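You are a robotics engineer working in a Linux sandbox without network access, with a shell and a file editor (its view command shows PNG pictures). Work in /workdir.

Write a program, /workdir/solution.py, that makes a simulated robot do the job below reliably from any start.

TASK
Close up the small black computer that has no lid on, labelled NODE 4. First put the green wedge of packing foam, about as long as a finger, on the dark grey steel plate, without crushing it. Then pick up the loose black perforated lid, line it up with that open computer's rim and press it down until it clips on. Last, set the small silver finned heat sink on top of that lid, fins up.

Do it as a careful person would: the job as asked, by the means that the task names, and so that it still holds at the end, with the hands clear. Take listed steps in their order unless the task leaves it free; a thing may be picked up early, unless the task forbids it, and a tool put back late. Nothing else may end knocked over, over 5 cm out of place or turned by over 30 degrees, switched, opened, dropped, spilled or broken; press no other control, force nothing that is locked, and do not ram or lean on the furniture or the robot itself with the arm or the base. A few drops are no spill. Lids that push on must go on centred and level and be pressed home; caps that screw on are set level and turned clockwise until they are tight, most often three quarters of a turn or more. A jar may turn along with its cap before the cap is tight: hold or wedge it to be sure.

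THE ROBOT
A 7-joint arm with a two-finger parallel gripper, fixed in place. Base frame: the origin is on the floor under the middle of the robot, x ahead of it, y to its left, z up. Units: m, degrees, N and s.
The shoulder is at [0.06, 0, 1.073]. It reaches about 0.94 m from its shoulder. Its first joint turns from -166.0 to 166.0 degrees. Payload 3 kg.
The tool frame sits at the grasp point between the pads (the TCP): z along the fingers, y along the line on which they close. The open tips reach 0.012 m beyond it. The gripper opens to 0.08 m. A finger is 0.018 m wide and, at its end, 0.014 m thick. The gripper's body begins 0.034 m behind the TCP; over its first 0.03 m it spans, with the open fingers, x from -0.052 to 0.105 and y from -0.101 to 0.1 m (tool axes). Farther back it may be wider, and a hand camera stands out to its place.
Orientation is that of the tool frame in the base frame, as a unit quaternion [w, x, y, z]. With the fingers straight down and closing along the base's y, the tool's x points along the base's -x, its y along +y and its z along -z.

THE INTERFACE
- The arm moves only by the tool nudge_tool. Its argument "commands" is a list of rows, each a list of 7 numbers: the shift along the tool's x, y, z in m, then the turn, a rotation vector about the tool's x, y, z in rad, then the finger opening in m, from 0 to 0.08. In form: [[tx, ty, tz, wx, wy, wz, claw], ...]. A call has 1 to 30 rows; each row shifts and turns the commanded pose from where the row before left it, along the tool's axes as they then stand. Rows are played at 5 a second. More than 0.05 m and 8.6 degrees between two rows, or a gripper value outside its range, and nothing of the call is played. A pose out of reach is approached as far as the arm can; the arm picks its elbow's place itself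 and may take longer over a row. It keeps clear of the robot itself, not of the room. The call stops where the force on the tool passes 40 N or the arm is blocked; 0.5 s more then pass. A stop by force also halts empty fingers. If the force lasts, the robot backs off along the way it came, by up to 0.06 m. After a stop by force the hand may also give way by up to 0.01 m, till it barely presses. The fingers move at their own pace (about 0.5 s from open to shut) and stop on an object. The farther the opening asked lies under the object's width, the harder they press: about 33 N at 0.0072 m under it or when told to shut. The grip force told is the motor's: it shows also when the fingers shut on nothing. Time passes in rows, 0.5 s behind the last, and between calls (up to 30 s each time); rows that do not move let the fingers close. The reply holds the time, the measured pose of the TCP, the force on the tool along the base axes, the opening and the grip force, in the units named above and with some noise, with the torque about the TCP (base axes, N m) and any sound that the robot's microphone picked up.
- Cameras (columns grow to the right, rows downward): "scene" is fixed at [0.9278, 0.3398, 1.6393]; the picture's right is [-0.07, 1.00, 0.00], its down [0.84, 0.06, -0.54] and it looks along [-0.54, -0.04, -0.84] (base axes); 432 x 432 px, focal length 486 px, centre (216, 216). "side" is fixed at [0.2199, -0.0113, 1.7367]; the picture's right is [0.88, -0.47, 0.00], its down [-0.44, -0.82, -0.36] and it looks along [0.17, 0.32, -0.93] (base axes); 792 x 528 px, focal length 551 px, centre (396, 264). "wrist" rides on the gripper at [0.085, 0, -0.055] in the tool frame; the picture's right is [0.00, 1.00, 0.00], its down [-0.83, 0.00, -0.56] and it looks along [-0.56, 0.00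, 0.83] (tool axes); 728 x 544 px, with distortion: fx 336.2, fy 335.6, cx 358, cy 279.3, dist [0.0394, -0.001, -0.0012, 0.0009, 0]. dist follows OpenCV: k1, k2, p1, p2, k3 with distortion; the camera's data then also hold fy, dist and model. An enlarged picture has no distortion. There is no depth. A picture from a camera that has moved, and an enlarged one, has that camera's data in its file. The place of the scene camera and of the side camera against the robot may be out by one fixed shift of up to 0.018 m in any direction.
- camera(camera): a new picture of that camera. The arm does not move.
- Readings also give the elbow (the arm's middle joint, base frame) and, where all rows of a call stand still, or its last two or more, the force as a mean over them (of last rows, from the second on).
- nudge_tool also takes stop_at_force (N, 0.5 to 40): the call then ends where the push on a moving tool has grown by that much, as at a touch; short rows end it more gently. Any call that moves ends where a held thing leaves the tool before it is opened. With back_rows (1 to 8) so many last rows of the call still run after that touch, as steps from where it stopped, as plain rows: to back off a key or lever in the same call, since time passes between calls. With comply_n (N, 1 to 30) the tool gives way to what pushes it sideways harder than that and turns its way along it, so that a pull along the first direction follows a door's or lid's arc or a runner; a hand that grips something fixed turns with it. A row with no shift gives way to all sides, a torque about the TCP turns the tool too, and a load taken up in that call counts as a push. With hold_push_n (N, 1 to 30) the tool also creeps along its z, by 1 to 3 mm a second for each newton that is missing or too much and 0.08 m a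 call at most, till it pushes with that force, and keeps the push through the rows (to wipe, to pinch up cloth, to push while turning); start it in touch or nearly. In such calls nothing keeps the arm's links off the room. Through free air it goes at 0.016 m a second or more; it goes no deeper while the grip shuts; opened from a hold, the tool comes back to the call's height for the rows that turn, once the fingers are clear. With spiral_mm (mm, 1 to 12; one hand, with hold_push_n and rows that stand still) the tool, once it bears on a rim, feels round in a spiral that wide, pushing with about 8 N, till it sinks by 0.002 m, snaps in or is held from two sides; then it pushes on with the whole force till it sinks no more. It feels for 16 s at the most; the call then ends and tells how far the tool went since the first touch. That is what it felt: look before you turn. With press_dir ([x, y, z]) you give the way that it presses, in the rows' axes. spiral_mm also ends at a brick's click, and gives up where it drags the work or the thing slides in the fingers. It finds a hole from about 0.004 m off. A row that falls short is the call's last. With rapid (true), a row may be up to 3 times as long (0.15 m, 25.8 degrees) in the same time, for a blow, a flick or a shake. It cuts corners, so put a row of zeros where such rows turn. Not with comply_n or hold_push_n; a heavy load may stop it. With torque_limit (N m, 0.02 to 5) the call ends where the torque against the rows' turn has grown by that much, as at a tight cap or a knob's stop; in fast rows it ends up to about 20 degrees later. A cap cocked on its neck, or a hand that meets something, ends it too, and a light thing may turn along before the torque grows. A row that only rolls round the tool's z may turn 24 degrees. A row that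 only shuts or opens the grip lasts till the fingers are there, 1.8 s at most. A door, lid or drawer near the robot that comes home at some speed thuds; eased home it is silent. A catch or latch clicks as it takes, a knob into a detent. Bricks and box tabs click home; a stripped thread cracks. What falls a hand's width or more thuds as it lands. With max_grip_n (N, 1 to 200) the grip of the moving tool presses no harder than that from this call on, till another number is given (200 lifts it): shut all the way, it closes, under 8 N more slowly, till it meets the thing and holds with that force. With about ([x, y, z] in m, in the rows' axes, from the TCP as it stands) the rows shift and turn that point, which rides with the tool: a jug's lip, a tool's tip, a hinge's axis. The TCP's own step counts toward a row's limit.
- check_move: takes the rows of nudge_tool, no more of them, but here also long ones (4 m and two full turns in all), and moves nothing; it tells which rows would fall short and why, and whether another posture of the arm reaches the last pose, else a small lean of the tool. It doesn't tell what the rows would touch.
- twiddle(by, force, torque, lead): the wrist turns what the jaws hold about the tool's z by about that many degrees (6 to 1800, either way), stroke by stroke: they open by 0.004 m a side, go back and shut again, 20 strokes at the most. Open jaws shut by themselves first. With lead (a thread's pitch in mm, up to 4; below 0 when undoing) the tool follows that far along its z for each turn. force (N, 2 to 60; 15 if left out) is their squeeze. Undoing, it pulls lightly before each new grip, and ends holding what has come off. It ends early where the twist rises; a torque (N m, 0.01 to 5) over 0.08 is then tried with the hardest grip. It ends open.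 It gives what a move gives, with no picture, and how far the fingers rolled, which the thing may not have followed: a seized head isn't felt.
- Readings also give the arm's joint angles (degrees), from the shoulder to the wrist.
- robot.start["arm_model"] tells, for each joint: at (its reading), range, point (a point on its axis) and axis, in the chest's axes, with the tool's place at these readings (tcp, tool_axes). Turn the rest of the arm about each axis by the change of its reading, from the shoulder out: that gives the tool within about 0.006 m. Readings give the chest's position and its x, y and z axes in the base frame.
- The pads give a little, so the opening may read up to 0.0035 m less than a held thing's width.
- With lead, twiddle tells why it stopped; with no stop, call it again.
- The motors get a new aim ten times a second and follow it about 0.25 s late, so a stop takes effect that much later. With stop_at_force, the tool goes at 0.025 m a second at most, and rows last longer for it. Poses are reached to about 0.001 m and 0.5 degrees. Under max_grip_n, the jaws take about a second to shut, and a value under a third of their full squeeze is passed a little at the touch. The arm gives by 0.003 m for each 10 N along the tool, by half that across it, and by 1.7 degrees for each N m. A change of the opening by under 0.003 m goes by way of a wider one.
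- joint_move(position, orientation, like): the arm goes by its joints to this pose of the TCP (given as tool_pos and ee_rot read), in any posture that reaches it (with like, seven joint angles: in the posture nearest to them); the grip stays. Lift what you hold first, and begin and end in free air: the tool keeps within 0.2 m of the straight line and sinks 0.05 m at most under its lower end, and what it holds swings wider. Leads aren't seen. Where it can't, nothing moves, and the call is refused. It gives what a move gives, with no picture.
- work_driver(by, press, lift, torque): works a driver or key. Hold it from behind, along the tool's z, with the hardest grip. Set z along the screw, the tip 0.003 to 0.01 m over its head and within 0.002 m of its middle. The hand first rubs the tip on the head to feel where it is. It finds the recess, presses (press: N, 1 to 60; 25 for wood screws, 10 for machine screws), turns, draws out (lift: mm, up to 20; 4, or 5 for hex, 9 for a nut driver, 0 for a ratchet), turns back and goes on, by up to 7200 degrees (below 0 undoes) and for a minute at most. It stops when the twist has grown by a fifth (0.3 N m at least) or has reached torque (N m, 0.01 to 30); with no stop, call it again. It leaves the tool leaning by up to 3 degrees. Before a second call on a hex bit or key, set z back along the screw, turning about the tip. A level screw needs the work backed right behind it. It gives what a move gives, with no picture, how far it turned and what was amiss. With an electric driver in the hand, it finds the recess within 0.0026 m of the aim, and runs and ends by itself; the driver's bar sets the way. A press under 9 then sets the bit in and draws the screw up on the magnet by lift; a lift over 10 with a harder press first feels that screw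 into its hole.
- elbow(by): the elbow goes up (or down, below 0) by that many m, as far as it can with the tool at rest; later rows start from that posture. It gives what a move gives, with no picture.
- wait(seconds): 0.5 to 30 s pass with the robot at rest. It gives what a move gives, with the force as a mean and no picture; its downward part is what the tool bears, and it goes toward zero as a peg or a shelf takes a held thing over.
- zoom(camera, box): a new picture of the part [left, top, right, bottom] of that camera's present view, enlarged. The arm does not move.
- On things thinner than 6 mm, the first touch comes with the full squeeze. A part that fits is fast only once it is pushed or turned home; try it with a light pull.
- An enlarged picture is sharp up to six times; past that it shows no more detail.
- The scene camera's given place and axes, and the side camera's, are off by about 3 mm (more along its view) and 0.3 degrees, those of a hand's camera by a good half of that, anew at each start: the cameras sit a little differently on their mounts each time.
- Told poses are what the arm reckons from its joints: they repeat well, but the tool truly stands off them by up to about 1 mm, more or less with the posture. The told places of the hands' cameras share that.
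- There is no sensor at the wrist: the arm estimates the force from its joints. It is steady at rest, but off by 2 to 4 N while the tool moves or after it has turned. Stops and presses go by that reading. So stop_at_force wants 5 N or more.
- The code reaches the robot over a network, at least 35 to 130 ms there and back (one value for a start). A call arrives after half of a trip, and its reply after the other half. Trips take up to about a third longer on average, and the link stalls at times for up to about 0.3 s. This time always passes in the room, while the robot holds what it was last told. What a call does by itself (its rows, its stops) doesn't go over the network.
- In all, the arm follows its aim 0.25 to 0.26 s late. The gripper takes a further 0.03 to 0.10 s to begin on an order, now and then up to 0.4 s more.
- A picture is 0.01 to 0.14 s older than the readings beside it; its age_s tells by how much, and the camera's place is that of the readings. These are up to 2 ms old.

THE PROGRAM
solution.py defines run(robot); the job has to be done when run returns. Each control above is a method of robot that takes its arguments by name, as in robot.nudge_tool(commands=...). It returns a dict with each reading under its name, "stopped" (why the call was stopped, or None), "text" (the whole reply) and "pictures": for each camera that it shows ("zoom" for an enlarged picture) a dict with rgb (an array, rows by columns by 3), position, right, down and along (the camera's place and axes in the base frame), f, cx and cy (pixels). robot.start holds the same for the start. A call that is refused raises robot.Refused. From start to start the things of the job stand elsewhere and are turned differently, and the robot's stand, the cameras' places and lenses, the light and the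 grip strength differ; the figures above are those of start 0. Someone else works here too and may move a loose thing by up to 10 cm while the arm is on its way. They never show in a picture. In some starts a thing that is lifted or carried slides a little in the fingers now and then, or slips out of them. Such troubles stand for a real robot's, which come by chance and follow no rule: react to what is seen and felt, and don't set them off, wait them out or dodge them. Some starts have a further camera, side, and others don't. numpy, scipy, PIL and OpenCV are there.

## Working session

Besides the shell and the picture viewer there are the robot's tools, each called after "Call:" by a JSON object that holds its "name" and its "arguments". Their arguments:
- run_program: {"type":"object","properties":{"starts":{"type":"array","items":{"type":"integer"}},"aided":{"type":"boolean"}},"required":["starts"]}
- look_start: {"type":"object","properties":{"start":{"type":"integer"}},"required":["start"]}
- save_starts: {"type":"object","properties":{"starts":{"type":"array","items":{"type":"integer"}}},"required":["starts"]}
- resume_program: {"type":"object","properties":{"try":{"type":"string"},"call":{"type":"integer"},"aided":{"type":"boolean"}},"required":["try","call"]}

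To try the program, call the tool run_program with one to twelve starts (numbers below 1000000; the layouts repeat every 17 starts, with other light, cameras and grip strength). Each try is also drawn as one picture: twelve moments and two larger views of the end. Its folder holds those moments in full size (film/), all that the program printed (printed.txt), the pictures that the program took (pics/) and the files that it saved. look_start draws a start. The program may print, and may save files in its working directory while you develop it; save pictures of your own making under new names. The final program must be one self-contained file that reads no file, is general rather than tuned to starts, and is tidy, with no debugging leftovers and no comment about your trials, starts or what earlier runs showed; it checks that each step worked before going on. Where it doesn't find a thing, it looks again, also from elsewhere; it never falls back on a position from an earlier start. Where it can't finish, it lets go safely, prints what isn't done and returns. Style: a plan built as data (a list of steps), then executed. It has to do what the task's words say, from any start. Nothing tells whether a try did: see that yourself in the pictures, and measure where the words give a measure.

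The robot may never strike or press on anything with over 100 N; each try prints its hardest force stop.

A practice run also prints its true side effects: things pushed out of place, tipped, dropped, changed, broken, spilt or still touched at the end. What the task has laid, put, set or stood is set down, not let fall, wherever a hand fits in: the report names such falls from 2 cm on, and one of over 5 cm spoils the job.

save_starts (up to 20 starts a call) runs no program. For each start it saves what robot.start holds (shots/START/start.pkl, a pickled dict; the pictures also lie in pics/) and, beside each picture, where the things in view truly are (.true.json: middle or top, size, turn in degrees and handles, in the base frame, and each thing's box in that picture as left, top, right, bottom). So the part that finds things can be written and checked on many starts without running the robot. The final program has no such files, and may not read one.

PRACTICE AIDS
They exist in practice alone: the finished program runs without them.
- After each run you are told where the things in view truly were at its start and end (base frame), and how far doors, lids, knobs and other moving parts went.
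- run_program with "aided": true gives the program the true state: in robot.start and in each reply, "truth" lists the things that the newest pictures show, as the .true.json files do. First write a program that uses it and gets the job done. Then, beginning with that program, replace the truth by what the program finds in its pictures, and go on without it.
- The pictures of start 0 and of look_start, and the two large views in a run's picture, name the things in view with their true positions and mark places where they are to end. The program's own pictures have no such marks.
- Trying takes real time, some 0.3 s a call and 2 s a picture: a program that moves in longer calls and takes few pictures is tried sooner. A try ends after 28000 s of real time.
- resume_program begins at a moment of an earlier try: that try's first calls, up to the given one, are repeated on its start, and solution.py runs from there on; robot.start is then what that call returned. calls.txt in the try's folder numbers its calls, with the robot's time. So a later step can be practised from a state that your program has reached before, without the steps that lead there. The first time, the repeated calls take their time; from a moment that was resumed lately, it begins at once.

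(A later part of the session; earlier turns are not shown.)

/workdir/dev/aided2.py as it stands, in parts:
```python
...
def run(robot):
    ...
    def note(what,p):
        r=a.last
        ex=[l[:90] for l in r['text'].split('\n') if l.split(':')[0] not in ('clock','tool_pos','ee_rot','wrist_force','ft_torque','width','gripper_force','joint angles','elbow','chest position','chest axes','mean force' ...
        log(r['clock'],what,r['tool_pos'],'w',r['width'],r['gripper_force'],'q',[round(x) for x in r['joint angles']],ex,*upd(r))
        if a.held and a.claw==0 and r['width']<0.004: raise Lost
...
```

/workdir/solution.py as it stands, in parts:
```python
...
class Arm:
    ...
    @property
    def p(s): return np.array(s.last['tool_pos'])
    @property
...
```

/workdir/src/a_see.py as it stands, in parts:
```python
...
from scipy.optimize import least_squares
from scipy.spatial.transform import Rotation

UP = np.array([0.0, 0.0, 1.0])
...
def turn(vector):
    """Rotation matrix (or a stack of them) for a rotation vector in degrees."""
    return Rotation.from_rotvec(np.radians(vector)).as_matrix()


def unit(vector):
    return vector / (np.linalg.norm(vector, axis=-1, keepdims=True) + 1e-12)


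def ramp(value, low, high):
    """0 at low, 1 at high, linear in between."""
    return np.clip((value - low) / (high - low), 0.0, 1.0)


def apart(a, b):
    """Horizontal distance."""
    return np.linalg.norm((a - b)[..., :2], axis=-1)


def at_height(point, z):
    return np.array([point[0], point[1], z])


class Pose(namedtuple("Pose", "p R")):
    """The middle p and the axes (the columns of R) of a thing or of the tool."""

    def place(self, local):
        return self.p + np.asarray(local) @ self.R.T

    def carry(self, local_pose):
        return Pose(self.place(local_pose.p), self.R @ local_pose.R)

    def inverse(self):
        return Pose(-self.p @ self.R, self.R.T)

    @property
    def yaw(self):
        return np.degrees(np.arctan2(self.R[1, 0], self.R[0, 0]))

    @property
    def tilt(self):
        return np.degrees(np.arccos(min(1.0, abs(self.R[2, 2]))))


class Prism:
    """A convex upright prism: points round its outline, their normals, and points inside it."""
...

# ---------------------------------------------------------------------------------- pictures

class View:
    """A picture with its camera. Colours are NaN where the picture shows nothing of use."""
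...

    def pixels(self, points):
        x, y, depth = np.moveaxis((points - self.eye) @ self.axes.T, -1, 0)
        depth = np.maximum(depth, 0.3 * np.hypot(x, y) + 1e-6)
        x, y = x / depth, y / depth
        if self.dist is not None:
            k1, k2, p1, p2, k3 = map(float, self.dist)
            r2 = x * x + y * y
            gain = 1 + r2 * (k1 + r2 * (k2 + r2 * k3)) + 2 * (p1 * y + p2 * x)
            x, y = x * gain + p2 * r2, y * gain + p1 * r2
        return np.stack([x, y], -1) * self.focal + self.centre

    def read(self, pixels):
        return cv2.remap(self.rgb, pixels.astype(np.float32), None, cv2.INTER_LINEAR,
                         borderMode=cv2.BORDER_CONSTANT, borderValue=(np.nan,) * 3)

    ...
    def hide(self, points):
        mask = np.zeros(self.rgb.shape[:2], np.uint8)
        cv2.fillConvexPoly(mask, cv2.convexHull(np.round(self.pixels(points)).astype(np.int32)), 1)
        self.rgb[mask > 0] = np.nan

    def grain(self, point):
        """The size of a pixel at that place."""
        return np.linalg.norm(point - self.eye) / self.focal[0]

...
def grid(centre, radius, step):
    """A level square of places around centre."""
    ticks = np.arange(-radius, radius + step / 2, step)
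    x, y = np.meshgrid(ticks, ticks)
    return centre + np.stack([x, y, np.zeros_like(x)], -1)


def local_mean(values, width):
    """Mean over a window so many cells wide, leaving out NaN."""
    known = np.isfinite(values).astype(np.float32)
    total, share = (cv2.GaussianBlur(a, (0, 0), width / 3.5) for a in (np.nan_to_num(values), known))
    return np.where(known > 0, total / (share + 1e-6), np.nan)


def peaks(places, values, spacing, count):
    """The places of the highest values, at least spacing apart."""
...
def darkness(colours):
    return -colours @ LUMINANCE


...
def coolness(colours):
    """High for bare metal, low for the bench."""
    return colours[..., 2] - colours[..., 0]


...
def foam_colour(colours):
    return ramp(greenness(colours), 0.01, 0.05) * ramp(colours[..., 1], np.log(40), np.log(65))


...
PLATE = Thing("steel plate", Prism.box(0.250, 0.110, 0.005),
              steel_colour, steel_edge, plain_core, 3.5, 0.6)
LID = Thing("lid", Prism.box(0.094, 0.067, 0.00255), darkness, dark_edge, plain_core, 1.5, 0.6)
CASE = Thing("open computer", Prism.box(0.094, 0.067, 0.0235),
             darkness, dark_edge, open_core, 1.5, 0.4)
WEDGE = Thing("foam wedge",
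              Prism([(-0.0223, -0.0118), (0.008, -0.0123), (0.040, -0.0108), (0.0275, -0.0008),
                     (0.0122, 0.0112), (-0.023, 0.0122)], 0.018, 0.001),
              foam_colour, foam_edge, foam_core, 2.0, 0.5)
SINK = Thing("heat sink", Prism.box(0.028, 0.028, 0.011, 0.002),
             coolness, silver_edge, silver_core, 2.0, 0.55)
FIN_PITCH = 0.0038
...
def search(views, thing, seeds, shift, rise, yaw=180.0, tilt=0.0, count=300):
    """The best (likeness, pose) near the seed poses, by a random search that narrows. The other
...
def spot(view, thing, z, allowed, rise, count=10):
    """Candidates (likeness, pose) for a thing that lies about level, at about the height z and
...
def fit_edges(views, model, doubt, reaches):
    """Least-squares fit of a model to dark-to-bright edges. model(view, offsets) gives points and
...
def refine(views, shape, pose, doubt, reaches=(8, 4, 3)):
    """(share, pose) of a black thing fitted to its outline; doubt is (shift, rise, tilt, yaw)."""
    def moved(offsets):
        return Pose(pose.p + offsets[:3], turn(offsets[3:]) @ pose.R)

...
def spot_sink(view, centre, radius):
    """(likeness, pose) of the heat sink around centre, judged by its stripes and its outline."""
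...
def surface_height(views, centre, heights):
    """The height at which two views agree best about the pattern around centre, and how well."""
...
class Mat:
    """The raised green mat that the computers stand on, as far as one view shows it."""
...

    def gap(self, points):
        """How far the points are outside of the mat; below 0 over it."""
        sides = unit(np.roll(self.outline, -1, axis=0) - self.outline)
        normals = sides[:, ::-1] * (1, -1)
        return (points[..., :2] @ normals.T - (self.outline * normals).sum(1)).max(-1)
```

View /workdir/pics/a.png

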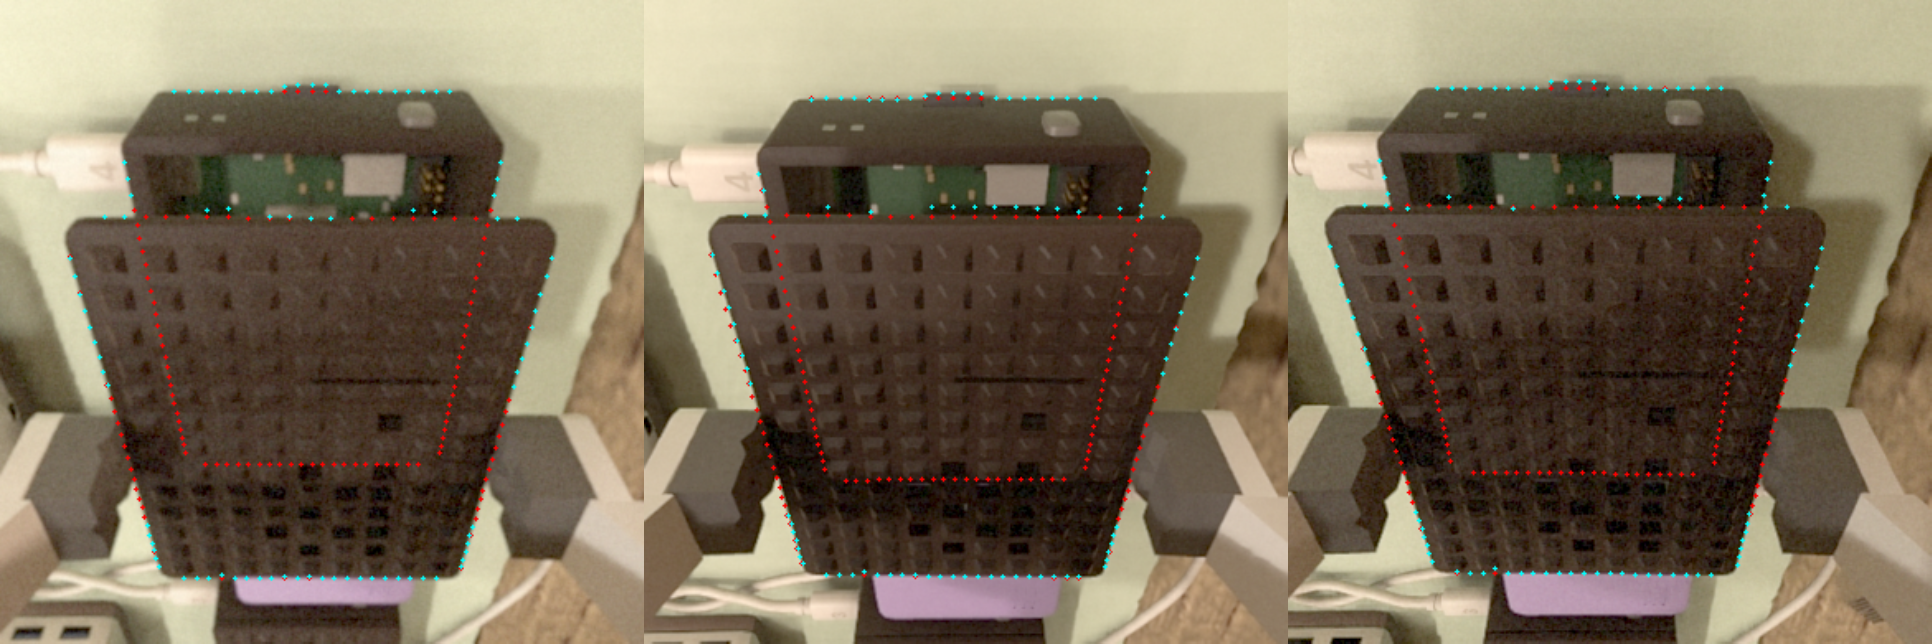

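```bash
cd /workdir && cat > src/b_act.py <<'EOF'


# ---------------------------------------------------------------------------------- the arm

class Setback(Exception):
    """Something did not go as meant; the step has to start over."""


FINGERTIP = 0.012                  # how far the tips reach beyond the TCP
FINGER = (0.018, 0.014)            # a fingertip's width and thickness
PALM = 0.034                       # how far the gripper's body lies behind the TCP
PALM_OUTLINE = np.array([(x, y, -PALM) for x in (-0.03, 0.03) for y in (-0.1, -0.05, 0.05, 0.1)]
                        + [(0.105, y, -PALM) for y in (-0.025, 0.025)])
WIDE_OPEN = 0.08
WRIST_BEHIND, WRIST_INWARD, WRIST_REACH = 0.207, 0.088, 0.714
TWIST_RANGE = (-110.0, 200.0)      # the hand's yaw against the direction from the shoulder
# Edges of a finger's dark pad in the tool frame (mm, y counted from the pad's face): two ends and
# the direction to the brighter side. They show where the wrist camera really sits.
PAD_EDGES = np.array([[(8.03, 1.17, 9.75), (7.58, 7.3, 10.29), (1, 0, 1)],
                      [(8.97, 9.42, 5.06), (9.21, 9.37, -6.99), (0, 1, 0)],
                      [(5.7, 8.06, -6.28), (-6.59, 7.97, -6.39), (0, 1, 0)],
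                      [(-8.76, 2.22, -5.72), (-8.43, 8.29, -6.07), (-1, 0, -1)],
                      [(-8.81, 0.21, -7.77), (-8.43, -0.03, -0.85), (0, -1, 0)]]) / 1000


def fingers_down(yaw):
    """Tool axes with the fingers straight down and the wrist camera looking toward yaw."""
    return turn(yaw * UP) @ np.diag([-1.0, 1.0, -1.0])


def raised(pose, height):
    return Pose(pose.p + height * UP, pose.R)


class Arm:
    """Moves, grips and pictures in terms of poses."""

    def __init__(self, robot):
        self.robot = robot
        start = robot.start
        self.shoulder = (np.array(start["chest position"])
                         + np.array(start["arm_model"]["point"][0]) @ np.array(start["chest axes"]))
        self.opening = WIDE_OPEN
        self.holding = None
        self.heard = ""
        self._note(start)
        wrist = start["pictures"].get("wrist") or robot.camera(camera="wrist")["pictures"]["wrist"]
        self.tool_from_lens = View(wrist).pose.inverse().carry(self.pose)
        self.lens_shift = np.zeros(3)

    def _note(self, reply):
        w, x, y, z = reply["ee_rot"]
        self.pose = Pose(np.array(reply["tool_pos"]), Rotation.from_quat([x, y, z, w]).as_matrix())
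        self.width, self.joints = reply["width"], reply["joint angles"]
        self.heard += str(reply.get("heard") or "")
        stopped = reply.get("stopped")
        if self.holding and ("left the tool" in (stopped or "") or self.width < 0.004):
            thing, self.holding = self.holding, None
            raise Setback(f"the {thing.name} slipped out of the fingers")
        return stopped

    # ---- looking

    def look(self):
        """A view from the wrist, with the fingers blanked out."""
        view = self._wrist_view()
        for side in (1, -1):
            view.hide(self.pose.place([
                (flank * x, side * (self.width / 2 + y), z) for flank in (1, -1)
                for x, y, z in ((0.0105, -0.001, 0.0135), (0.0105, 0.015, 0.0135),
                                (0.012, -0.001, -0.036), (0.012, 0.03, -0.036))]))
        return view

    def _wrist_view(self):
        view = View(self.robot.camera(camera="wrist")["pictures"]["wrist"])
        self.pose = view.pose.carry(self.tool_from_lens)
        view.eye = view.eye + self.pose.R @ self.lens_shift
        return view

    def find_lens(self):
        """Correct the wrist camera's place by where it sees the finger pads."""
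        view = self._wrist_view()
        edges = np.concatenate([(PAD_EDGES + np.outer((1, 1, 0), (0, self.width / 2, 0))) * (1, side, 1)
                                for side in (1, -1)])
        points = np.linspace(edges[:, 0], edges[:, 1], 8, axis=1).reshape(-1, 3)
        bright = unit(np.repeat(edges[:, 2], 8, axis=0)) @ self.pose.R.T
        shift, share = fit_edges([view], lambda _, s: (self.pose.place(points - s), bright, True),
                                 (0.003,) * 3, (16, 10, 6, 3))
        if share > 0.7:
            self.lens_shift = self.lens_shift + shift
        return share > 0.7

    # ---- poses

    def bearing(self, point):
        return np.degrees(np.arctan2(*(point - self.shoulder)[1::-1]))

    def around(self, bearing, radius, z):
        return at_height(self.shoulder + radius * turn(bearing * UP)[:, 0], z)

    def twist(self, pose):
        low = np.mean(TWIST_RANGE) - 180
        return (pose.yaw + 180 - self.bearing(pose.p) - low) % 360 + low

    def can_reach(self, places):
        return (np.abs(apart(places, self.shoulder) - 0.55) < 0.35) & (places[..., 0] > -0.15)

    def hand(self, point, yaw):
        """The fingers-down pose at point, leaning outward no more than the reach demands."""
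        outward = unit((point - self.shoulder) * (1, 1, 0))
        for lean in np.arange(0.0, 24.0, 0.5):
            swing = turn(lean * np.cross(outward, UP))
            wrist = point + swing @ (WRIST_BEHIND * UP - WRIST_INWARD * outward)
            if np.linalg.norm(wrist - self.shoulder) <= WRIST_REACH:
                break
        return Pose(point, swing @ fingers_down(yaw))

    def strain(self, pose):
        """0 for a pose in the middle of the last joint's range, over 1 beyond its ends."""
        return abs(self.twist(pose) - np.mean(TWIST_RANGE)) / (np.ptp(TWIST_RANGE) / 2)

    # ---- moving

    def play(self, steps, **options):
        """Play steps (shift and turn in the tool's axes); returns why they stopped, if they did."""
        rows = [[*map(float, step), float(self.opening)] for step in steps]
        for first in range(0, len(rows), 30):
            stopped = self._note(self.robot.nudge_tool(commands=rows[first:first + 30], **options))
            if stopped:
                return stopped
        return None

    def follow(self, points, axes, pace, **options):
        """Go through closely spaced poses in rows no longer than pace."""
        turns = Rotation.from_matrix(axes[:-1].transpose(0, 2, 1) @ axes[1:]).magnitude()
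        lengths = np.linalg.norm(np.diff(points, axis=0), axis=1)
        effort = np.r_[0, np.cumsum(np.maximum(lengths / pace, np.degrees(turns) / 7) + 1e-9)]
        marks = np.linspace(0, effort[-1], int(np.ceil(effort[-1])) + 1)
        poses = [Pose(np.array([np.interp(mark, effort, column) for column in points.T]), R)
                 for mark, R in zip(marks, Slerp(effort, Rotation.from_matrix(axes))(marks).as_matrix())]
        steps = [a.inverse().carry(b) for a, b in zip(poses, poses[1:])]
        return self.play([(*s.p, *Rotation.from_matrix(s.R).as_rotvec()) for s in steps], **options)

    def line(self, goal, pace=0.02, **options):
        return self.follow(np.array([self.pose.p, goal.p]), np.array([self.pose.R, goal.R]), pace, **options)

    def go(self, goal, tolerance=0.002, pace=0.02):
        """Go straight to a pose in free air and make sure that the hand is there."""
        for _ in range(3):
            if self.line(goal, pace):
                raise Setback("the hand met something on its way")
            if np.linalg.norm(self.pose.p - goal.p) < tolerance:
                return
        if np.linalg.norm(self.pose.p - goal.p) > tolerance + 0.004:
            raise Setback("the hand does not get where it has to")

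    def feel_down(self, goal, pace=0.002):
        """Go slowly toward goal; True if the hand touched something on the way."""
        return bool(self.line(goal, pace, stop_at_force=6))

    def swing(self, goal, floor):
        """Go round the base to goal, never lower than floor(places) between the two ends."""
        ends = [(self.bearing(pose.p), apart(pose.p, self.shoulder), pose.p[2], self.twist(pose),
                 *np.degrees(Rotation.from_matrix(pose.R @ fingers_down(pose.yaw + 180).T).as_rotvec()))
                for pose in (self.pose, goal)]
        path = np.linspace(*ends, 60)
        points = np.array([self.around(*row[:3]) for row in path])
        points[:, 2] = np.maximum(points[:, 2], floor(points))
        axes = np.array([turn(row[4:]) @ fingers_down(row[0] + row[3]) for row in path])
        if self.follow(np.r_[[self.pose.p], points, [goal.p]], np.r_[axes[:1], axes, axes[-1:]], 0.03):
            raise Setback("the hand met something on its way")
        if np.linalg.norm(self.pose.p - goal.p) > 0.003:
            self.go(goal)

    def unwind(self, z):
        """Work close to the base swings the elbow aside; bring it back over the hand."""
        bearing = self.bearing(self.pose.p)
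        if abs(self.joints[0] - bearing) < 35:
            return
        self.line(Pose(at_height(self.pose.p, z), self.pose.R), 0.04)
        point = self.around(bearing, max(0.42, apart(self.pose.p, self.shoulder)), z)
        x, y, z, w = Rotation.from_matrix(self.pose.R).as_quat().tolist()
        like = [float(bearing), 20, 0, 110, 0, 50, -float(self.twist(self.pose))]
        self._note(self.robot.joint_move(position=point.tolist(), orientation=[w, x, y, z], like=like))

    def push(self, force, rows=6, **options):
        """Stand still and push along the fingers with that force."""
        self.play([np.zeros(6)] * rows, hold_push_n=force, **options)

    def grip(self, opening, force):
        self.opening = opening
        self.play([np.zeros(6)], max_grip_n=force)

    def release(self, opening):
        self.holding, self.opening = None, min(opening, WIDE_OPEN)
        self.play([np.zeros(6)])


# ---------------------------------------------------------------------------------- the job

LID_DEPTH = 0.0045                 # what the clipped lid adds to the computer's height
FOAM_SQUEEZE = 0.004               # how far the fingers may dent the foam
FOAM_GRIP, LID_GRIP, SINK_GRIP, CLIP_FORCE = 3, 40, 20, 24


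class Job:
    """What is known of the bench in this run, and the actions of the plan."""

    def __init__(self, robot):
        self.robot, self.arm = robot, Arm(robot)
        self.cameras = [name for name in ("scene", "side") if name in robot.start["pictures"]]
        self.middle = None         # of the work, where the scene camera points
        self.bench = None          # height of its top
        self.mat = None
        self.case = None           # the open computer, its x axis pointing away from its free end
        self.last_seen = {}        # poses by the things' names
        self.in_hand = None        # pose of the held thing in the tool frame

    # ---- heights and room

    @property
    def rim(self):
        return self.case.p[2] + CASE.shape.height / 2

    @property
    def mat_top(self):
        return self.case.p[2] - CASE.shape.height / 2

    def over_case(self, places, margin=0.0):
        local = np.abs(self.case.inverse().place(places))
        return (local[..., 0] < CASE.shape.length / 2 + margin) & (local[..., 1] < CASE.shape.width / 2 + margin)

    def ground(self, places):
        """The height of the bench, the mat or the open computer's rim under these places."""
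        return np.where(self.over_case(places, 0.002), self.rim,
                        np.where(self.mat.gap(places) < 0.002, self.mat_top, self.bench))

    def fingertips(self, hand, opening):
        """The corners of both fingertips."""
        return hand.place([(x * FINGER[0] / 2, side * (opening / 2 + y), FINGERTIP)
                           for x in (1, -1) for side in (1, -1) for y in (0, FINGER[1])])

    def crowding(self, hand, opening):
        """How many points of the hand would be in the mat or in what stands on it."""
        tips, palm = self.fingertips(hand, opening), hand.place(PALM_OUTLINE)
        return ((tips[:, 2] < self.ground(tips) - 0.006).sum()
                + ((self.mat.gap(palm) < -0.015) & (palm[:, 2] < self.rim + 2 * LID_DEPTH)).sum())

    def best_hand(self, point, yaws, opening):
        """Of the hands at point with these yaws, the one with the most room and the least strain."""
        def cost(hand):
            strain = self.arm.strain(hand)
            return 100 * (strain > 1) + self.crowding(hand, opening) + strain / 2
        return min((self.arm.hand(point, yaw) for yaw in yaws), key=cost)

    def porch(self):
        """The place on the open bench from which the computer is nearest."""
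        ways = [self.case.p + np.outer(np.arange(0, 0.5, 0.005), side * self.case.R[:, 1]) for side in (1, -1)]
        way = min(ways, key=lambda places: apart(places[30], self.middle))
        return at_height(way[np.argmax(self.mat.gap(way) > 0.09)], self.bench)

    def travel(self, goal, clearance=0.04):
        """Take the hand to goal, it and its load so far above the bench or the things on the mat."""
        def floor(places):
            if self.case is None:
                return self.bench + 0.13
            near_mat = ramp(self.mat.gap(places), 0.13, 0.08)
            return self.bench + (self.rim - self.bench) * near_mat + FINGERTIP + clearance
        if not self.arm.holding and apart(goal.p, self.arm.pose.p) > 0.12:
            self.arm.unwind(self.bench + 0.2)
        self.arm.swing(goal, floor)

    def back_off(self, height):
        self.arm.line(raised(self.arm.pose, height))

    # ---- finding things

    def levels(self):
        """The heights on which a loose thing may have come to lie."""
        return self.bench, self.mat_top, self.rim + LID_DEPTH / 2

    def sightings(self, thing, camera):
        """Rough poses of a thing in a new picture of a camera, the likeliest first."""
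        view = self.arm.look() if camera == "wrist" else View(self.robot.camera(camera=camera)["pictures"][camera])
        if thing is SINK:
            found = self.sink_sightings(view, camera)
        elif thing is CASE:
            found = spot(view, CASE, self.bench + 0.035, self.arm.can_reach, 0.0)
        else:
            found = spot(view, thing, self.bench + thing.shape.height / 2, self.on_bench, 0.0)
        return [(view, pose) for score, pose in found[:2] if score > thing.enough]

    def on_bench(self, places):
        return self.arm.can_reach(places) & (self.mat.gap(places) > 0)

    def sink_sightings(self, view, camera):
        """Fins show only in enlarged pictures: go through the bench patch by patch, beginning
        where something small differs from its surroundings."""
        places = grid(UP * (self.bench + SINK.shape.height / 2), 1.0, 0.005)
        colours = np.where(self.on_bench(places)[..., None], view.colours(places), np.nan)
        tone = coolness(colours) + np.abs(darkness(colours) - local_mean(darkness(colours), 20)) / 3
        odd = local_mean(tone, 5) - local_mean(tone, 20)
        found = []
        for place in peaks(places, odd / (local_mean(np.abs(odd), 30) + 0.005), 0.1, 24):
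            patch = view
            if camera != "wrist":
                half = min(0.12 / view.grain(place), 100)
                middle = np.clip(view.pixels(place), half, np.array(view.rgb.shape[1::-1]) - half - 1)
                box = [int(edge) for edge in (*(middle - half), *(middle + half))]
                patch = View(self.robot.zoom(camera=camera, box=box)["pictures"]["zoom"])
            found.append(spot_sink(patch, place, 0.11))
            if found[-1][0] > SINK.enough + 0.1:
                break
        return sorted(found, key=lambda entry: -entry[0])

    def leads(self, thing):
        """Where to look for a thing: where it was last seen, then wherever a camera shows
        something like it, with the arm in one place after another."""
        if thing.name in self.last_seen:
            yield None, self.last_seen[thing.name]
        bearing = self.arm.bearing(self.middle)
        for aside, radius in ((None, None), (45, 0.45), (-45, 0.45), (0, 0.4), (25, 0.68), (-25, 0.68)):
            if aside is not None:
                point = self.arm.around(bearing + aside, radius, self.bench + 0.2)
                self.travel(self.arm.hand(point, bearing + aside))
            for camera in self.cameras + ["wrist"]:
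                yield from self.sightings(thing, camera)

    def find(self, thing, measure):
        """Bring the hand over a thing and return its pose as measure(view, guess) gives it."""
        tried = []
        for _, guess in self.leads(thing):
            if sum(apart(guess.p, place) < 0.04 for place in tried) > 1:
                continue
            tried.append(guess.p)
            near_mat = self.mat.gap(guess.p) < 0.1
            point = at_height(guess.p, self.rim + 0.085 if near_mat else self.bench + 0.11)
            for aside in (0, 90):
                self.travel(self.best_hand(point, guess.yaw + aside + np.array([0, 180]), WIDE_OPEN))
                pose = measure(self.arm.look(), guess)
                if pose:
                    self.last_seen[thing.name] = pose
                    return pose
        raise Setback(f"the {thing.name} is nowhere to be seen")

    def close_in(self, thing, measure, grasp):
        """Hover just over a thing, following it if it has been moved. Returns its pose and the
        hand that grasp(pose) gives for it."""
        self.arm.opening = WIDE_OPEN
        pose = self.find(thing, measure)
        for _ in range(5):
            hand = grasp(pose)
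            top = max(pose.place(thing.shape.vertices)[:, 2].max(),
                      self.ground(self.fingertips(hand, WIDE_OPEN)).max(),
                      self.rim - PALM if self.mat.gap(pose.p) < 0.11 else self.bench)
            self.travel(Pose(at_height(hand.p, top + FINGERTIP + 0.018), hand.R), clearance=0.02)
            before, pose = pose, measure(self.arm.look(), pose)
            if pose is None:
                pose = self.find(thing, measure)
                continue
            self.last_seen[thing.name] = pose
            if apart(pose.p, before.p) < 0.008 and grasp(pose).R[:, 0] @ hand.R[:, 0] > 0.98:
                hand = grasp(pose)
                self.arm.go(Pose(at_height(hand.p, self.arm.pose.p[2]), hand.R), 0.001)
                return pose, hand
        raise Setback(f"the {thing.name} does not stay where it was seen")

    def measure_plate(self, view, guess):
        self.hide_load(view)
        seed = Pose(at_height(guess.p, self.bench + PLATE.shape.height / 2), guess.R)
        score, pose = search([view], PLATE, [seed], 0.04, 0.0, yaw=12)
        return pose if score > PLATE.enough else None

    def measure_wedge(self, view, guess):
        on_side = [turn((angle, 0, 0)) for angle in (0, 90, 180, 270)]
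        found = []
        for level in self.levels():
            places = grid(at_height(guess.p, level + 0.007), 0.14, 0.012)
            green = foam_colour(view.colours(places)) > 0.5
            green &= np.abs(self.ground(places) - level) < 0.01
            seeds = [Pose(place, R) for place in places[green] for R in on_side]
            if seeds:
                found.append(search([view], WEDGE, seeds, 0.007, 0.004, tilt=8, count=700))
        score, pose = max(found, key=lambda entry: entry[0], default=(0, None))
        return pose if score > WEDGE.enough else None

    def measure_lid(self, view, guess):
        def nearby(places):
            return (apart(places, guess.p) < 0.15) & (self.mat.gap(places) > -0.02)
        seeds = [pose for _, pose in spot(view, LID, self.bench + 0.005, nearby, 0.01, 2)]
        if not seeds:
            return None
        score, pose = search([view], LID, seeds, 0.008, 0.012, yaw=12, tilt=14, count=500)
        share, pose = refine([view], LID.shape, pose, (0.005, 0.005, 5, 3))
        return pose if min(score, share) > LID.enough else None

    def measure_sink(self, view, guess):
        levels = self.levels() if self.mat.gap(guess.p) < 0.1 else [self.bench]
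        score, pose = max((spot_sink(view, at_height(guess.p, level + SINK.shape.height / 2), 0.13)
                           for level in levels), key=lambda entry: entry[0])
        return pose if score > SINK.enough else None

    def hide_load(self, view):
        if self.arm.holding:
            vertices = self.arm.holding.shape.vertices
            view.hide(self.arm.pose.carry(self.in_hand).place(vertices + 0.001 * np.sign(vertices)))

    def take(self, thing, pose):
        """Note that the closed fingers hold the thing that lay at pose."""
        self.arm.holding, self.in_hand = thing, self.arm.pose.inverse().carry(pose)

    # ---- getting one's bearings

    def measure_bench(self):
        """Its height follows from two wrist pictures taken a little apart."""
        arm, scene = self.arm, View(self.robot.start["pictures"]["scene"])
        heights = arm.shoulder[2] - np.arange(0.15, 0.55, 0.008)
        self.middle = scene.aim(np.median(heights))
        bearing, z = arm.bearing(self.middle), max(arm.pose.p[2], arm.shoulder[2] - 0.07)
        radius = np.clip(apart(self.middle, arm.shoulder), 0.45, 0.6)
        views = []
        for aside in (-4, 4):
            arm.swing(arm.hand(arm.around(bearing + aside, radius, z), bearing), lambda _: z)
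            views.append(arm.look())
        if not arm.find_lens():
            raise Setback("the wrist camera does not make out the finger pads")
        z, agreement = surface_height(views, arm.around(bearing, radius + 0.03, 0), heights)
        if agreement < 0.3:
            raise Setback("the bench top cannot be made out")
        self.bench = z + arm.pose.R[2] @ arm.lens_shift

    def measure_case(self):
        for wide, guess in self.leads(CASE):
            mat = Mat(wide, guess)
            point = at_height(guess.p, self.bench + 0.15)
            self.travel(min((self.arm.hand(point, guess.yaw + half) for half in (0, 180)), key=self.arm.strain))
            view = self.arm.look()
            score, case = search([view], CASE, [guess], 0.02, 0.012, count=500)
            if score < CASE.enough:
                continue
            beyond = grid(np.array([CASE.shape.length / 2 + 0.03, 0, -CASE.shape.height / 2]), 0.012, 0.004)
            ahead, behind = (np.nansum(foam_colour(view.colours(case.place(beyond * (end, 1, 1))))) for end in (1, -1))
            if ahead > behind:
                case = Pose(case.p, turn(180 * UP) @ case.R)
            views = []
            for height in (0.11, 0.075):
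                self.arm.swing(self.arm.hand(case.p + height * UP, case.yaw), lambda _: self.bench)
                views.append(self.arm.look())
            _, case = search(views, CASE, [case], 0.004, 0.004, yaw=3)
            share, case = refine(views, CASE.shape, case, (0.005, 0.005, 0.01, 3))
            if share > 0.4:
                mat.shift(wide, guess.p, case.p)
                self.case, self.mat = case, mat
                return
        raise Setback("the open computer is nowhere to be seen")

    # ---- the foam wedge

    def wedge_grasp(self, wedge):
        """Over the wedge's thick part, with the fingertips just clear of what it lies on."""
        hand = self.best_hand(wedge.p + 0.008 * UP, wedge.yaw + np.array([0, 180]), 0.042)
        tips = self.fingertips(hand, 0.042)
        return raised(hand, max(0.0, (self.ground(tips) + 0.003 - tips[:, 2]).max()))

    def pick_wedge(self):
        self.last_seen.setdefault(WEDGE.name, self.case)
        wedge, hand = self.close_in(WEDGE, self.measure_wedge, self.wedge_grasp)
        across = WEDGE.shape.width if wedge.tilt < 45 else WEDGE.shape.height
        self.arm.release(0.042)
        self.arm.feel_down(hand, 0.004)
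        self.arm.grip(across - FOAM_SQUEEZE, FOAM_GRIP)
        self.take(WEDGE, wedge)
        self.arm.go(Pose(at_height(hand.p, self.rim + 0.048), hand.R), pace=0.012)
        self.check_wedge_held()

    def check_wedge_held(self):
        view = self.arm.look()
        score, wedge = search([view], WEDGE, [self.arm.pose.carry(self.in_hand)], 0.004, 0.002, yaw=4, tilt=6)
        if score < WEDGE.enough:
            self.arm.release(WIDE_OPEN)
            raise Setback("the foam wedge is not in the fingers")
        self.take(WEDGE, wedge)

    def lay_wedge(self):
        arm = self.arm
        plate = self.find(PLATE, self.measure_plate)
        self.check_wedge_held()
        hand = arm.hand(at_height(plate.p, arm.pose.p[2]), arm.pose.yaw + 180)
        lowest = hand.carry(self.in_hand).place(WEDGE.shape.vertices)[:, 2].min()
        drop = min(lowest + 0.002, hand.p[2] - FINGERTIP - 0.002) - self.bench - PLATE.shape.height
        arm.go(raised(hand, 0.015 - drop))
        arm.feel_down(raised(hand, -drop), 0.003)
        self.last_seen[WEDGE.name] = arm.pose.carry(self.in_hand)
        arm.release(0.05)
        self.back_off(0.07)

    def check_wedge(self):
        self.arm.release(WIDE_OPEN)
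        view = self.arm.look()
        wedge = self.measure_wedge(view, self.last_seen[WEDGE.name])
        plate = self.measure_plate(view, self.last_seen[PLATE.name])
        if not (wedge and plate):
            raise Setback("the foam wedge is not to be seen on the plate")
        corners = np.abs(plate.inverse().place(wedge.place(WEDGE.shape.vertices)))
        if (corners[:, :2] > (PLATE.shape.length / 2, PLATE.shape.width / 2)).any():
            raise Setback("the foam wedge is not wholly on the plate")

    # ---- the lid

    def lid_grasp(self, lid):
        point = lid.p + (FINGERTIP - LID.shape.height / 2) * UP
        return self.best_hand(point, lid.yaw + np.array([0, 180]), WIDE_OPEN)

    def pick_lid(self):
        arm = self.arm
        lid, hand = self.close_in(LID, self.measure_lid, self.lid_grasp)
        if arm.feel_down(raised(hand, 0.004), 0.004) or not arm.feel_down(raised(hand, -0.006), 0.0015):
            raise Setback("the fingers do not come down beside the lid")
        arm.grip(0.0, LID_GRIP)
        if abs(arm.width - LID.shape.width) > 0.005:
            raise Setback("the fingers missed the lid")
        if lid.R[:, 0] @ hand.R[:, 0] > 0:
            lid = Pose(lid.p, lid.R @ turn(180 * UP))
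        self.take(LID, lid)
        arm.line(raised(arm.pose, 0.027), 0.01)
        self.check_lid_held()

    def check_lid_held(self):
        """Measure how the lid sits in the fingers now."""
        view = self.arm.look()
        view.hide(self.case.place(CASE.shape.vertices[:4] * (0.95, 0.95, 1)))
        _, lid = search([view], LID, [self.arm.pose.carry(self.in_hand)], 0.004, 0.002, yaw=2, tilt=4)
        share, lid = refine([view], LID.shape, lid, (0.005, 0.005, 5, 3))
        if share < 0.5:
            raise Setback("the lid cannot be made out in the fingers")
        self.take(LID, lid)

    def seat(self):
        """The hand that puts the held lid squarely on the rim."""
        lid = Pose(at_height(self.case.p, self.rim + LID.shape.height / 2), self.case.R)
        return lid.carry(self.in_hand.inverse())

    def press_lid_on(self):
        arm = self.arm
        for _ in range(4):
            self.travel(raised(self.seat(), 0.025), clearance=0.025)
            self.check_lid_held()
            view = arm.look()
            self.hide_load(view)
            share, case = refine([view], CASE.shape, self.case, (0.004, 0.0003, 0.01, 1), (12, 6, 3))
            if share < 0.5:
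                raise Setback("the open computer is not where it was")
            self.case = case
            arm.go(raised(self.seat(), 0.007), 0.0003)
            arm.heard = ""
            arm.feel_down(raised(self.seat(), -0.005), 0.0015)
            arm.push(CLIP_FORCE)
            arm.push(2)
            if "snap" in arm.heard or "click" in arm.heard:
                arm.line(raised(arm.pose, 0.0008))
                arm.release(WIDE_OPEN)
                self.back_off(0.05)
                return
        raise Setback("the lid does not clip on")

    def check_lid(self):
        """The lid must have stayed behind, flush with the computer's walls."""
        closed = Prism.box(CASE.shape.length, CASE.shape.width, CASE.shape.height + LID.shape.height)
        share, pose = refine([self.arm.look()], closed, raised(self.case, LID.shape.height / 2),
                             (0.004, 0.0003, 0.01, 2))
        if share < 0.6:
            raise Setback("the lid does not lie flush on the computer")
        self.case = Pose(at_height(pose.p, self.case.p[2]), pose.R)

    # ---- the heat sink

    def sink_grasp(self, sink):
        """On the flat outer fins, unless only the other way round leaves the hand room."""
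        point = sink.p + (FINGERTIP + 0.0025 - SINK.shape.height / 2) * UP
        hands = [self.best_hand(point, sink.yaw + quarter + np.array([0, 180]), 0.048) for quarter in (0, 90)]
        return min(hands, key=lambda hand: self.crowding(hand, 0.048))

    def pick_sink(self):
        arm = self.arm
        sink, hand = self.close_in(SINK, self.measure_sink, self.sink_grasp)
        arm.release(0.048)
        arm.feel_down(hand, 0.003)
        if arm.pose.p[2] > hand.p[2] + 0.005:
            raise Setback("the fingers do not come down beside the heat sink")
        arm.grip(0.0, SINK_GRIP)
        if abs(arm.width - SINK.shape.width) > 0.005:
            raise Setback("the fingers missed the heat sink")
        self.take(SINK, sink)
        arm.line(raised(arm.pose, 0.02), 0.01)

    def set_sink_down(self):
        arm = self.arm
        point = at_height(self.case.p, self.rim + LID_DEPTH + SINK.shape.height / 2)
        hands = [Pose(point, turn(quarter * UP) @ self.case.R).carry(self.in_hand.inverse())
                 for quarter in (0, 90, 180, 270)]
        hand = min(hands, key=lambda pose: pose.R[:, 0] @ self.case.R[:, 0])
        self.travel(Pose(at_height(self.porch(), hand.p[2] + 0.01), hand.R), clearance=0.022)
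        self.travel(raised(hand, 0.015), clearance=0.022)
        if not arm.feel_down(raised(hand, -0.008)):
            raise Setback("the lid is not under the heat sink")
        self.last_seen[SINK.name] = arm.pose.carry(self.in_hand)
        arm.release(0.048)
        self.back_off(0.06)

    def check_sink(self):
        sink = self.measure_sink(self.arm.look(), self.case)
        if not (sink and sink.p[2] > self.rim and self.over_case(sink.place(SINK.shape.vertices)).all()):
            raise Setback("the heat sink does not stand on the lid with its fins up")

    # ---- ending

    def withdraw(self):
        self.travel(Pose(at_height(self.porch(), self.bench + 0.22), self.arm.pose.R))

    def recover(self):
        """Leave the hand empty and clear of everything."""
        self.arm.release(WIDE_OPEN)
        self.back_off(0.05)


# ---------------------------------------------------------------------------------- the plan

Step = namedtuple("Step", "what actions tries")

PLAN = [
    Step("measure the bench", [Job.measure_bench], 3),
    Step("find the open computer", [Job.measure_case], 2),
    Step("put the foam wedge on the steel plate", [Job.pick_wedge, Job.lay_wedge, Job.check_wedge], 5),
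    Step("clip the lid onto the open computer", [Job.pick_lid, Job.press_lid_on, Job.check_lid], 5),
    Step("set the heat sink on the lid, fins up", [Job.pick_sink, Job.set_sink_down, Job.check_sink], 5),
    Step("take the hand away", [Job.withdraw], 2),
]


def carry_out(job, step):
    """Run a step's actions, from the first again after a setback; True once they all went through."""
    for _ in range(step.tries):
        try:
            for action in step.actions:
                action(job)
            return True
        except (Setback, job.robot.Refused) as setback:
            print(f"Setback while trying to {step.what}: {setback}")
            job.recover()
    return False


def run(robot):
    job = Job(robot)
    for number, step in enumerate(PLAN):
        if not carry_out(job, step):
            print("Not done: " + "; ".join(left.what for left in PLAN[number:]) + ".")
            return
    print("Done: the wedge is on the plate, the lid is clipped on and the heat sink stands on it.")
EOF
python3 - <<'EOF'
s=open('/workdir/src/a_see.py').read()
s=s.replace("import Rotation\n","import Rotation, Slerp\n")
s=s.replace('''    def pixels(self, points):''','''    @property
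    def pose(self):
        return Pose(self.eye, Rotation.from_matrix(self.axes.T).as_matrix())

    def aim(self, z, through=None):
        """Where the camera's axis, or its line of sight through a point, is at the height z."""
        sight = self.axes[2] if through is None else through - self.eye
        return self.eye + sight * (z - self.eye[2]) / sight[..., 2:]

    def pixels(self, points):''')
s=s.replace('''    def gap(self, points):''','''    def shift(self, view, seen, true):
        self.outline = self.outline + (true - view.aim(true[2], seen))[:2]

    def gap(self, points):''')
s=s.replace("foam_core, 2.0, 0.5)","foam_core, 2.0, 0.55)").replace("silver_core, 2.0, 0.55)","silver_core, 2.0, 0.57)")
open('/workdir/src/a_see.py','w').write(s)
EOF
cat > src/z_dev.py <<'EOF'


# ======================= DEV HARNESS (not part of the final program) =======================
import json as _json, time as _time, traceback as _tb, functools as _ft
np.set_printoptions(precision=4, suppress=True, linewidth=220)
_LOG = open("log.txt", "w"); _PICS = []; _S = {}; _J = {}
def _log(*x): print(*x, file=_LOG, flush=True)
def _fmt(x):
    if isinstance(x, Pose): return "Pose(%s yaw %.1f tilt %.1f)" % (x.p, x.yaw, x.tilt)
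    if isinstance(x, Thing): return x.name
    if isinstance(x, (tuple, list)): return "[" + ", ".join(_fmt(y) for y in x[:4]) + "]"
    if isinstance(x, (float, np.floating)): return "%.4f" % x
    if isinstance(x, (View, Job, Arm, Prism)) or callable(x): return "."
    return str(x)
_N = {'W': 'foam wedge', 'L': 'black computer lid', 'C': 'studded computer', 'H': 'heat sink', 'P': 'steel plate'}
def _truth(r):
    ch = []
    for k in 'WCLHP':
        c = [t for t in r.get('truth') or [] if t['name'] == _N[k]]
        if k == 'L' and c: c = [t for t in c if not (abs(t['centre'][2] - 0.831) < 0.002 and 0.15 < np.linalg.norm(np.array(t['centre'][:2]) - _S['C'][:2]) < 0.22)]
        if k == 'C' and c: c = [t for t in c if np.linalg.norm(np.array(t['centre'][:2]) - _S.get('C', _S['W'])[:2]) < 0.13]
        if not c: continue
        t = c[0]; v = np.array([*t['centre'], t['yaw'], t['tilt']])
        if k not in _S or np.abs(v - _S[k]).max() > 1e-4: ch.append(f"{k}={v.tolist()}")
        _S[k] = v
    return ch
class _Robot:
    def __init__(s, r): s.r = r; s.start = dict(r.start); s.Refused = r.Refused; s.n = 0; _log('start', *_truth(r.start))
    def __getattr__(s, name):
        def f(**k):
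            r = getattr(s.r, name)(**k); s.n += 1
            if name in ('camera', 'zoom'):
                ch = _truth(r); a = _J['job'].arm
                _log('  #%d' % s.n, name, k, *ch)
                _PICS.append(dict(n=s.n, tag=[f.name for f in _tb.extract_stack() if f.name in Job.__dict__], p=a.pose.p.tolist(), R=a.pose.R.tolist(), w=a.width, lens=a.lens_shift.tolist(), hold=a.holding and a.holding.name, S={k: v.tolist() for k, v in _S.items()}))
                _json.dump(_PICS, open('pics.json', 'w'))
            else:
                o = {a: b for a, b in k.items() if a != 'commands'}
                _log('  #%d' % s.n, r['clock'], name[:5], len(k.get('commands', [])), o or '', r['tool_pos'], 'F', r['wrist_force'], 'w', r['width'], r['gripper_force'], 'q', [round(x) for x in r['joint angles']], (r['stopped'] or '')[-45:], r.get('heard') or '', 'OOR' if 'out of reach' in r['text'] else '', *_truth(r))
                _J['clock'] = r['clock']
            return r
        return f
def _wrap(fn, name):
    @_ft.wraps(fn)
    def g(*a, **k):
        t = _time.process_time(); _J['d'] = _J.get('d', 0) + (name in ('spot', 'spot_sink'))
        try: r = fn(*a, **k)
        finally: _J['d'] -= name in ('spot', 'spot_sink')
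        if not _J['d']: _log(name, *[x.name for x in a if isinstance(x, Thing)], '->', _fmt(r), 't%.1f' % (_time.process_time() - t))
        return r
    return g
for _n in ('search', 'spot', 'refine', 'spot_sink', 'surface_height'): globals()[_n] = _wrap(globals()[_n], _n)
_init = Job.__init__
def _i(s, r): _init(s, r); _J['job'] = s
Job.__init__ = _i
def _act(fn):
    def g(job):
        _log('==', fn.__name__)
        try: fn(job)
        except Exception as e: _log('!!', repr(e)); raise
    return g
PLAN = [s._replace(actions=[_act(a) for a in s.actions]) for s in PLAN]
_run = run
def run(robot):
    r = _Robot(robot); _J['robot'] = r
    if 'dev_setup' in globals(): dev_setup(r)
    _run(r)
    j = _J['job']; a = j.arm
    import pickle; pickle.dump(dict(bench=j.bench, case=j.case and tuple(j.case), mat=j.mat and j.mat.outline, middle=j.middle), open('job.pkl', 'wb'))
    print('clock', _J['clock'], 'calls', r.n, 'bench %.4f' % j.bench, 'lens', a.lens_shift * 1000)
    b = a.bearing(a.pose.p)
    a.line(Pose(a.around(b, 0.45, 1.1), turn((b + 120) * UP) @ turn((0, -30, 0)) @ np.diag([-1., 1, -1])), 0.04); robot.camera(camera='wrist')
EOF
cat > build.sh <<'EOF'
#!/bin/bash
# ./build.sh [final | extra dev files...]
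cd /workdir
if [ "$1" = final ]; then cat src/a_see.py src/b_act.py > solution.py; else cat src/a_see.py src/b_act.py src/z_dev.py "$@" > solution.py; fi
python3 -m py_compile solution.py && (python3 -m pyflakes solution.py 2>/dev/null; wc -l solution.py)
EOF
chmod +x build.sh; ./build.sh
```

```text
1184 solution.py
```

Call:
{"name": "run_program", "arguments": {"starts": [0], "aided": true}}

```text
start 0: the program ran to its end; ended at 57 s after 57 calls; force stops 0; side effects: none; picture: runs/011_start0/film.png
truly, at the start (base frame, m): foam wedge middle [0.696, 0.34, 0.835], turned -91.0 degrees; steel plate middle [0.358, 0.086, 0.782], turned 50.0 degrees; studded computer middle [0.71, 0.333, 0.817], turned 87.0 degrees; heat sink middle [0.399, 0.565, 0.785], turned -3.0 degrees; black computer lid middle [0.43, 0.3, 0.782], turned -90.0 degrees
truly, at the end (base frame, m): foam wedge middle [0.696, 0.34, 0.835], turned -91.0 degrees; steel plate middle [0.358, 0.086, 0.782], turned 50.0 degrees; studded computer middle [0.71, 0.333, 0.817], turned 87.0 degrees; heat sink middle [0.399, 0.565, 0.785], turned -3.0 degrees; black computer lid middle [0.43, 0.3, 0.782], turned -90.0 degrees; power strip switch middle [0.918, 0.279, 0.836], turned to -11.0 degrees (shut -11.0, open 11.0); clear computer lid middle [0.831, 0.363, 0.828], turned -92.0 degrees; node 2 cooling fan middle [0.832, 0.371, 0.823], turned to -0.0 degrees (shut 0.0, open 360.0); fan-cooled computer middle [0.831, 0.352, 0.817], turned -92.0 degrees; adapter lead plug middle [0.789, 0.386, 0.813], turned -92.0 degrees; adapter lead plug middle [0.751, 0.296, 0.813], turned 87.0 degrees; power strip middle [0.924, 0.431, 0.82], turned -92.0 degrees; foam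 board middle [0.802, 0.434, 0.792], turned -90.0 degrees; router reset button middle [0.718, 0.397, 0.819], slid to -0.0 (shut 0.0, open 0.001); adapter lead middle [0.959, 0.442, 0.798]; dark foam shaving middle [0.791, 0.171, 0.781], turned -90.0 degrees
truly, parts that move: node 4 power button slides from 0 (shut) to 1 (open) mm: -0 at the start, -0 to -0 on the way, -0 at the end; node 3 power button slides from 0 (shut) to 1 (open) mm: -0 at the start, -0 to -0 on the way, -0 at the end; node 2 cooling fan turns from 0 (shut) to 360 (open) degrees: -0 at the start, -0 to -0 on the way, -0 at the end; router reset button slides from 0 (shut) to 1 (open) mm: -0 at the start, -0 to -0 on the way, -0 at the end; power strip switch turns from -11 (shut) to 11 (open) degrees: -11 at the start, -11 to -11 on the way, -11 at the end
Setback while trying to put the foam wedge on the steel plate: the foam wedge is not in the fingers
Setback while trying to put the foam wedge on the steel plate: the hand does not get where it has to
Setback while trying to put the foam wedge on the steel plate: the hand does not get where it has to
Setback while trying to put the foam wedge on the steel plate: the hand does not get where it has to
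Setback while trying to put the foam wedge on the steel plate: the hand does not get where it has to
Not done: put the foam wedge on the steel plate; clip the lid onto the open computer; set the heat sink on the lid, fins up; take the hand away.
clock 55.9 calls 55 bench 0.7774 lens [ 1.194  -0.3092 -2.5242]
```

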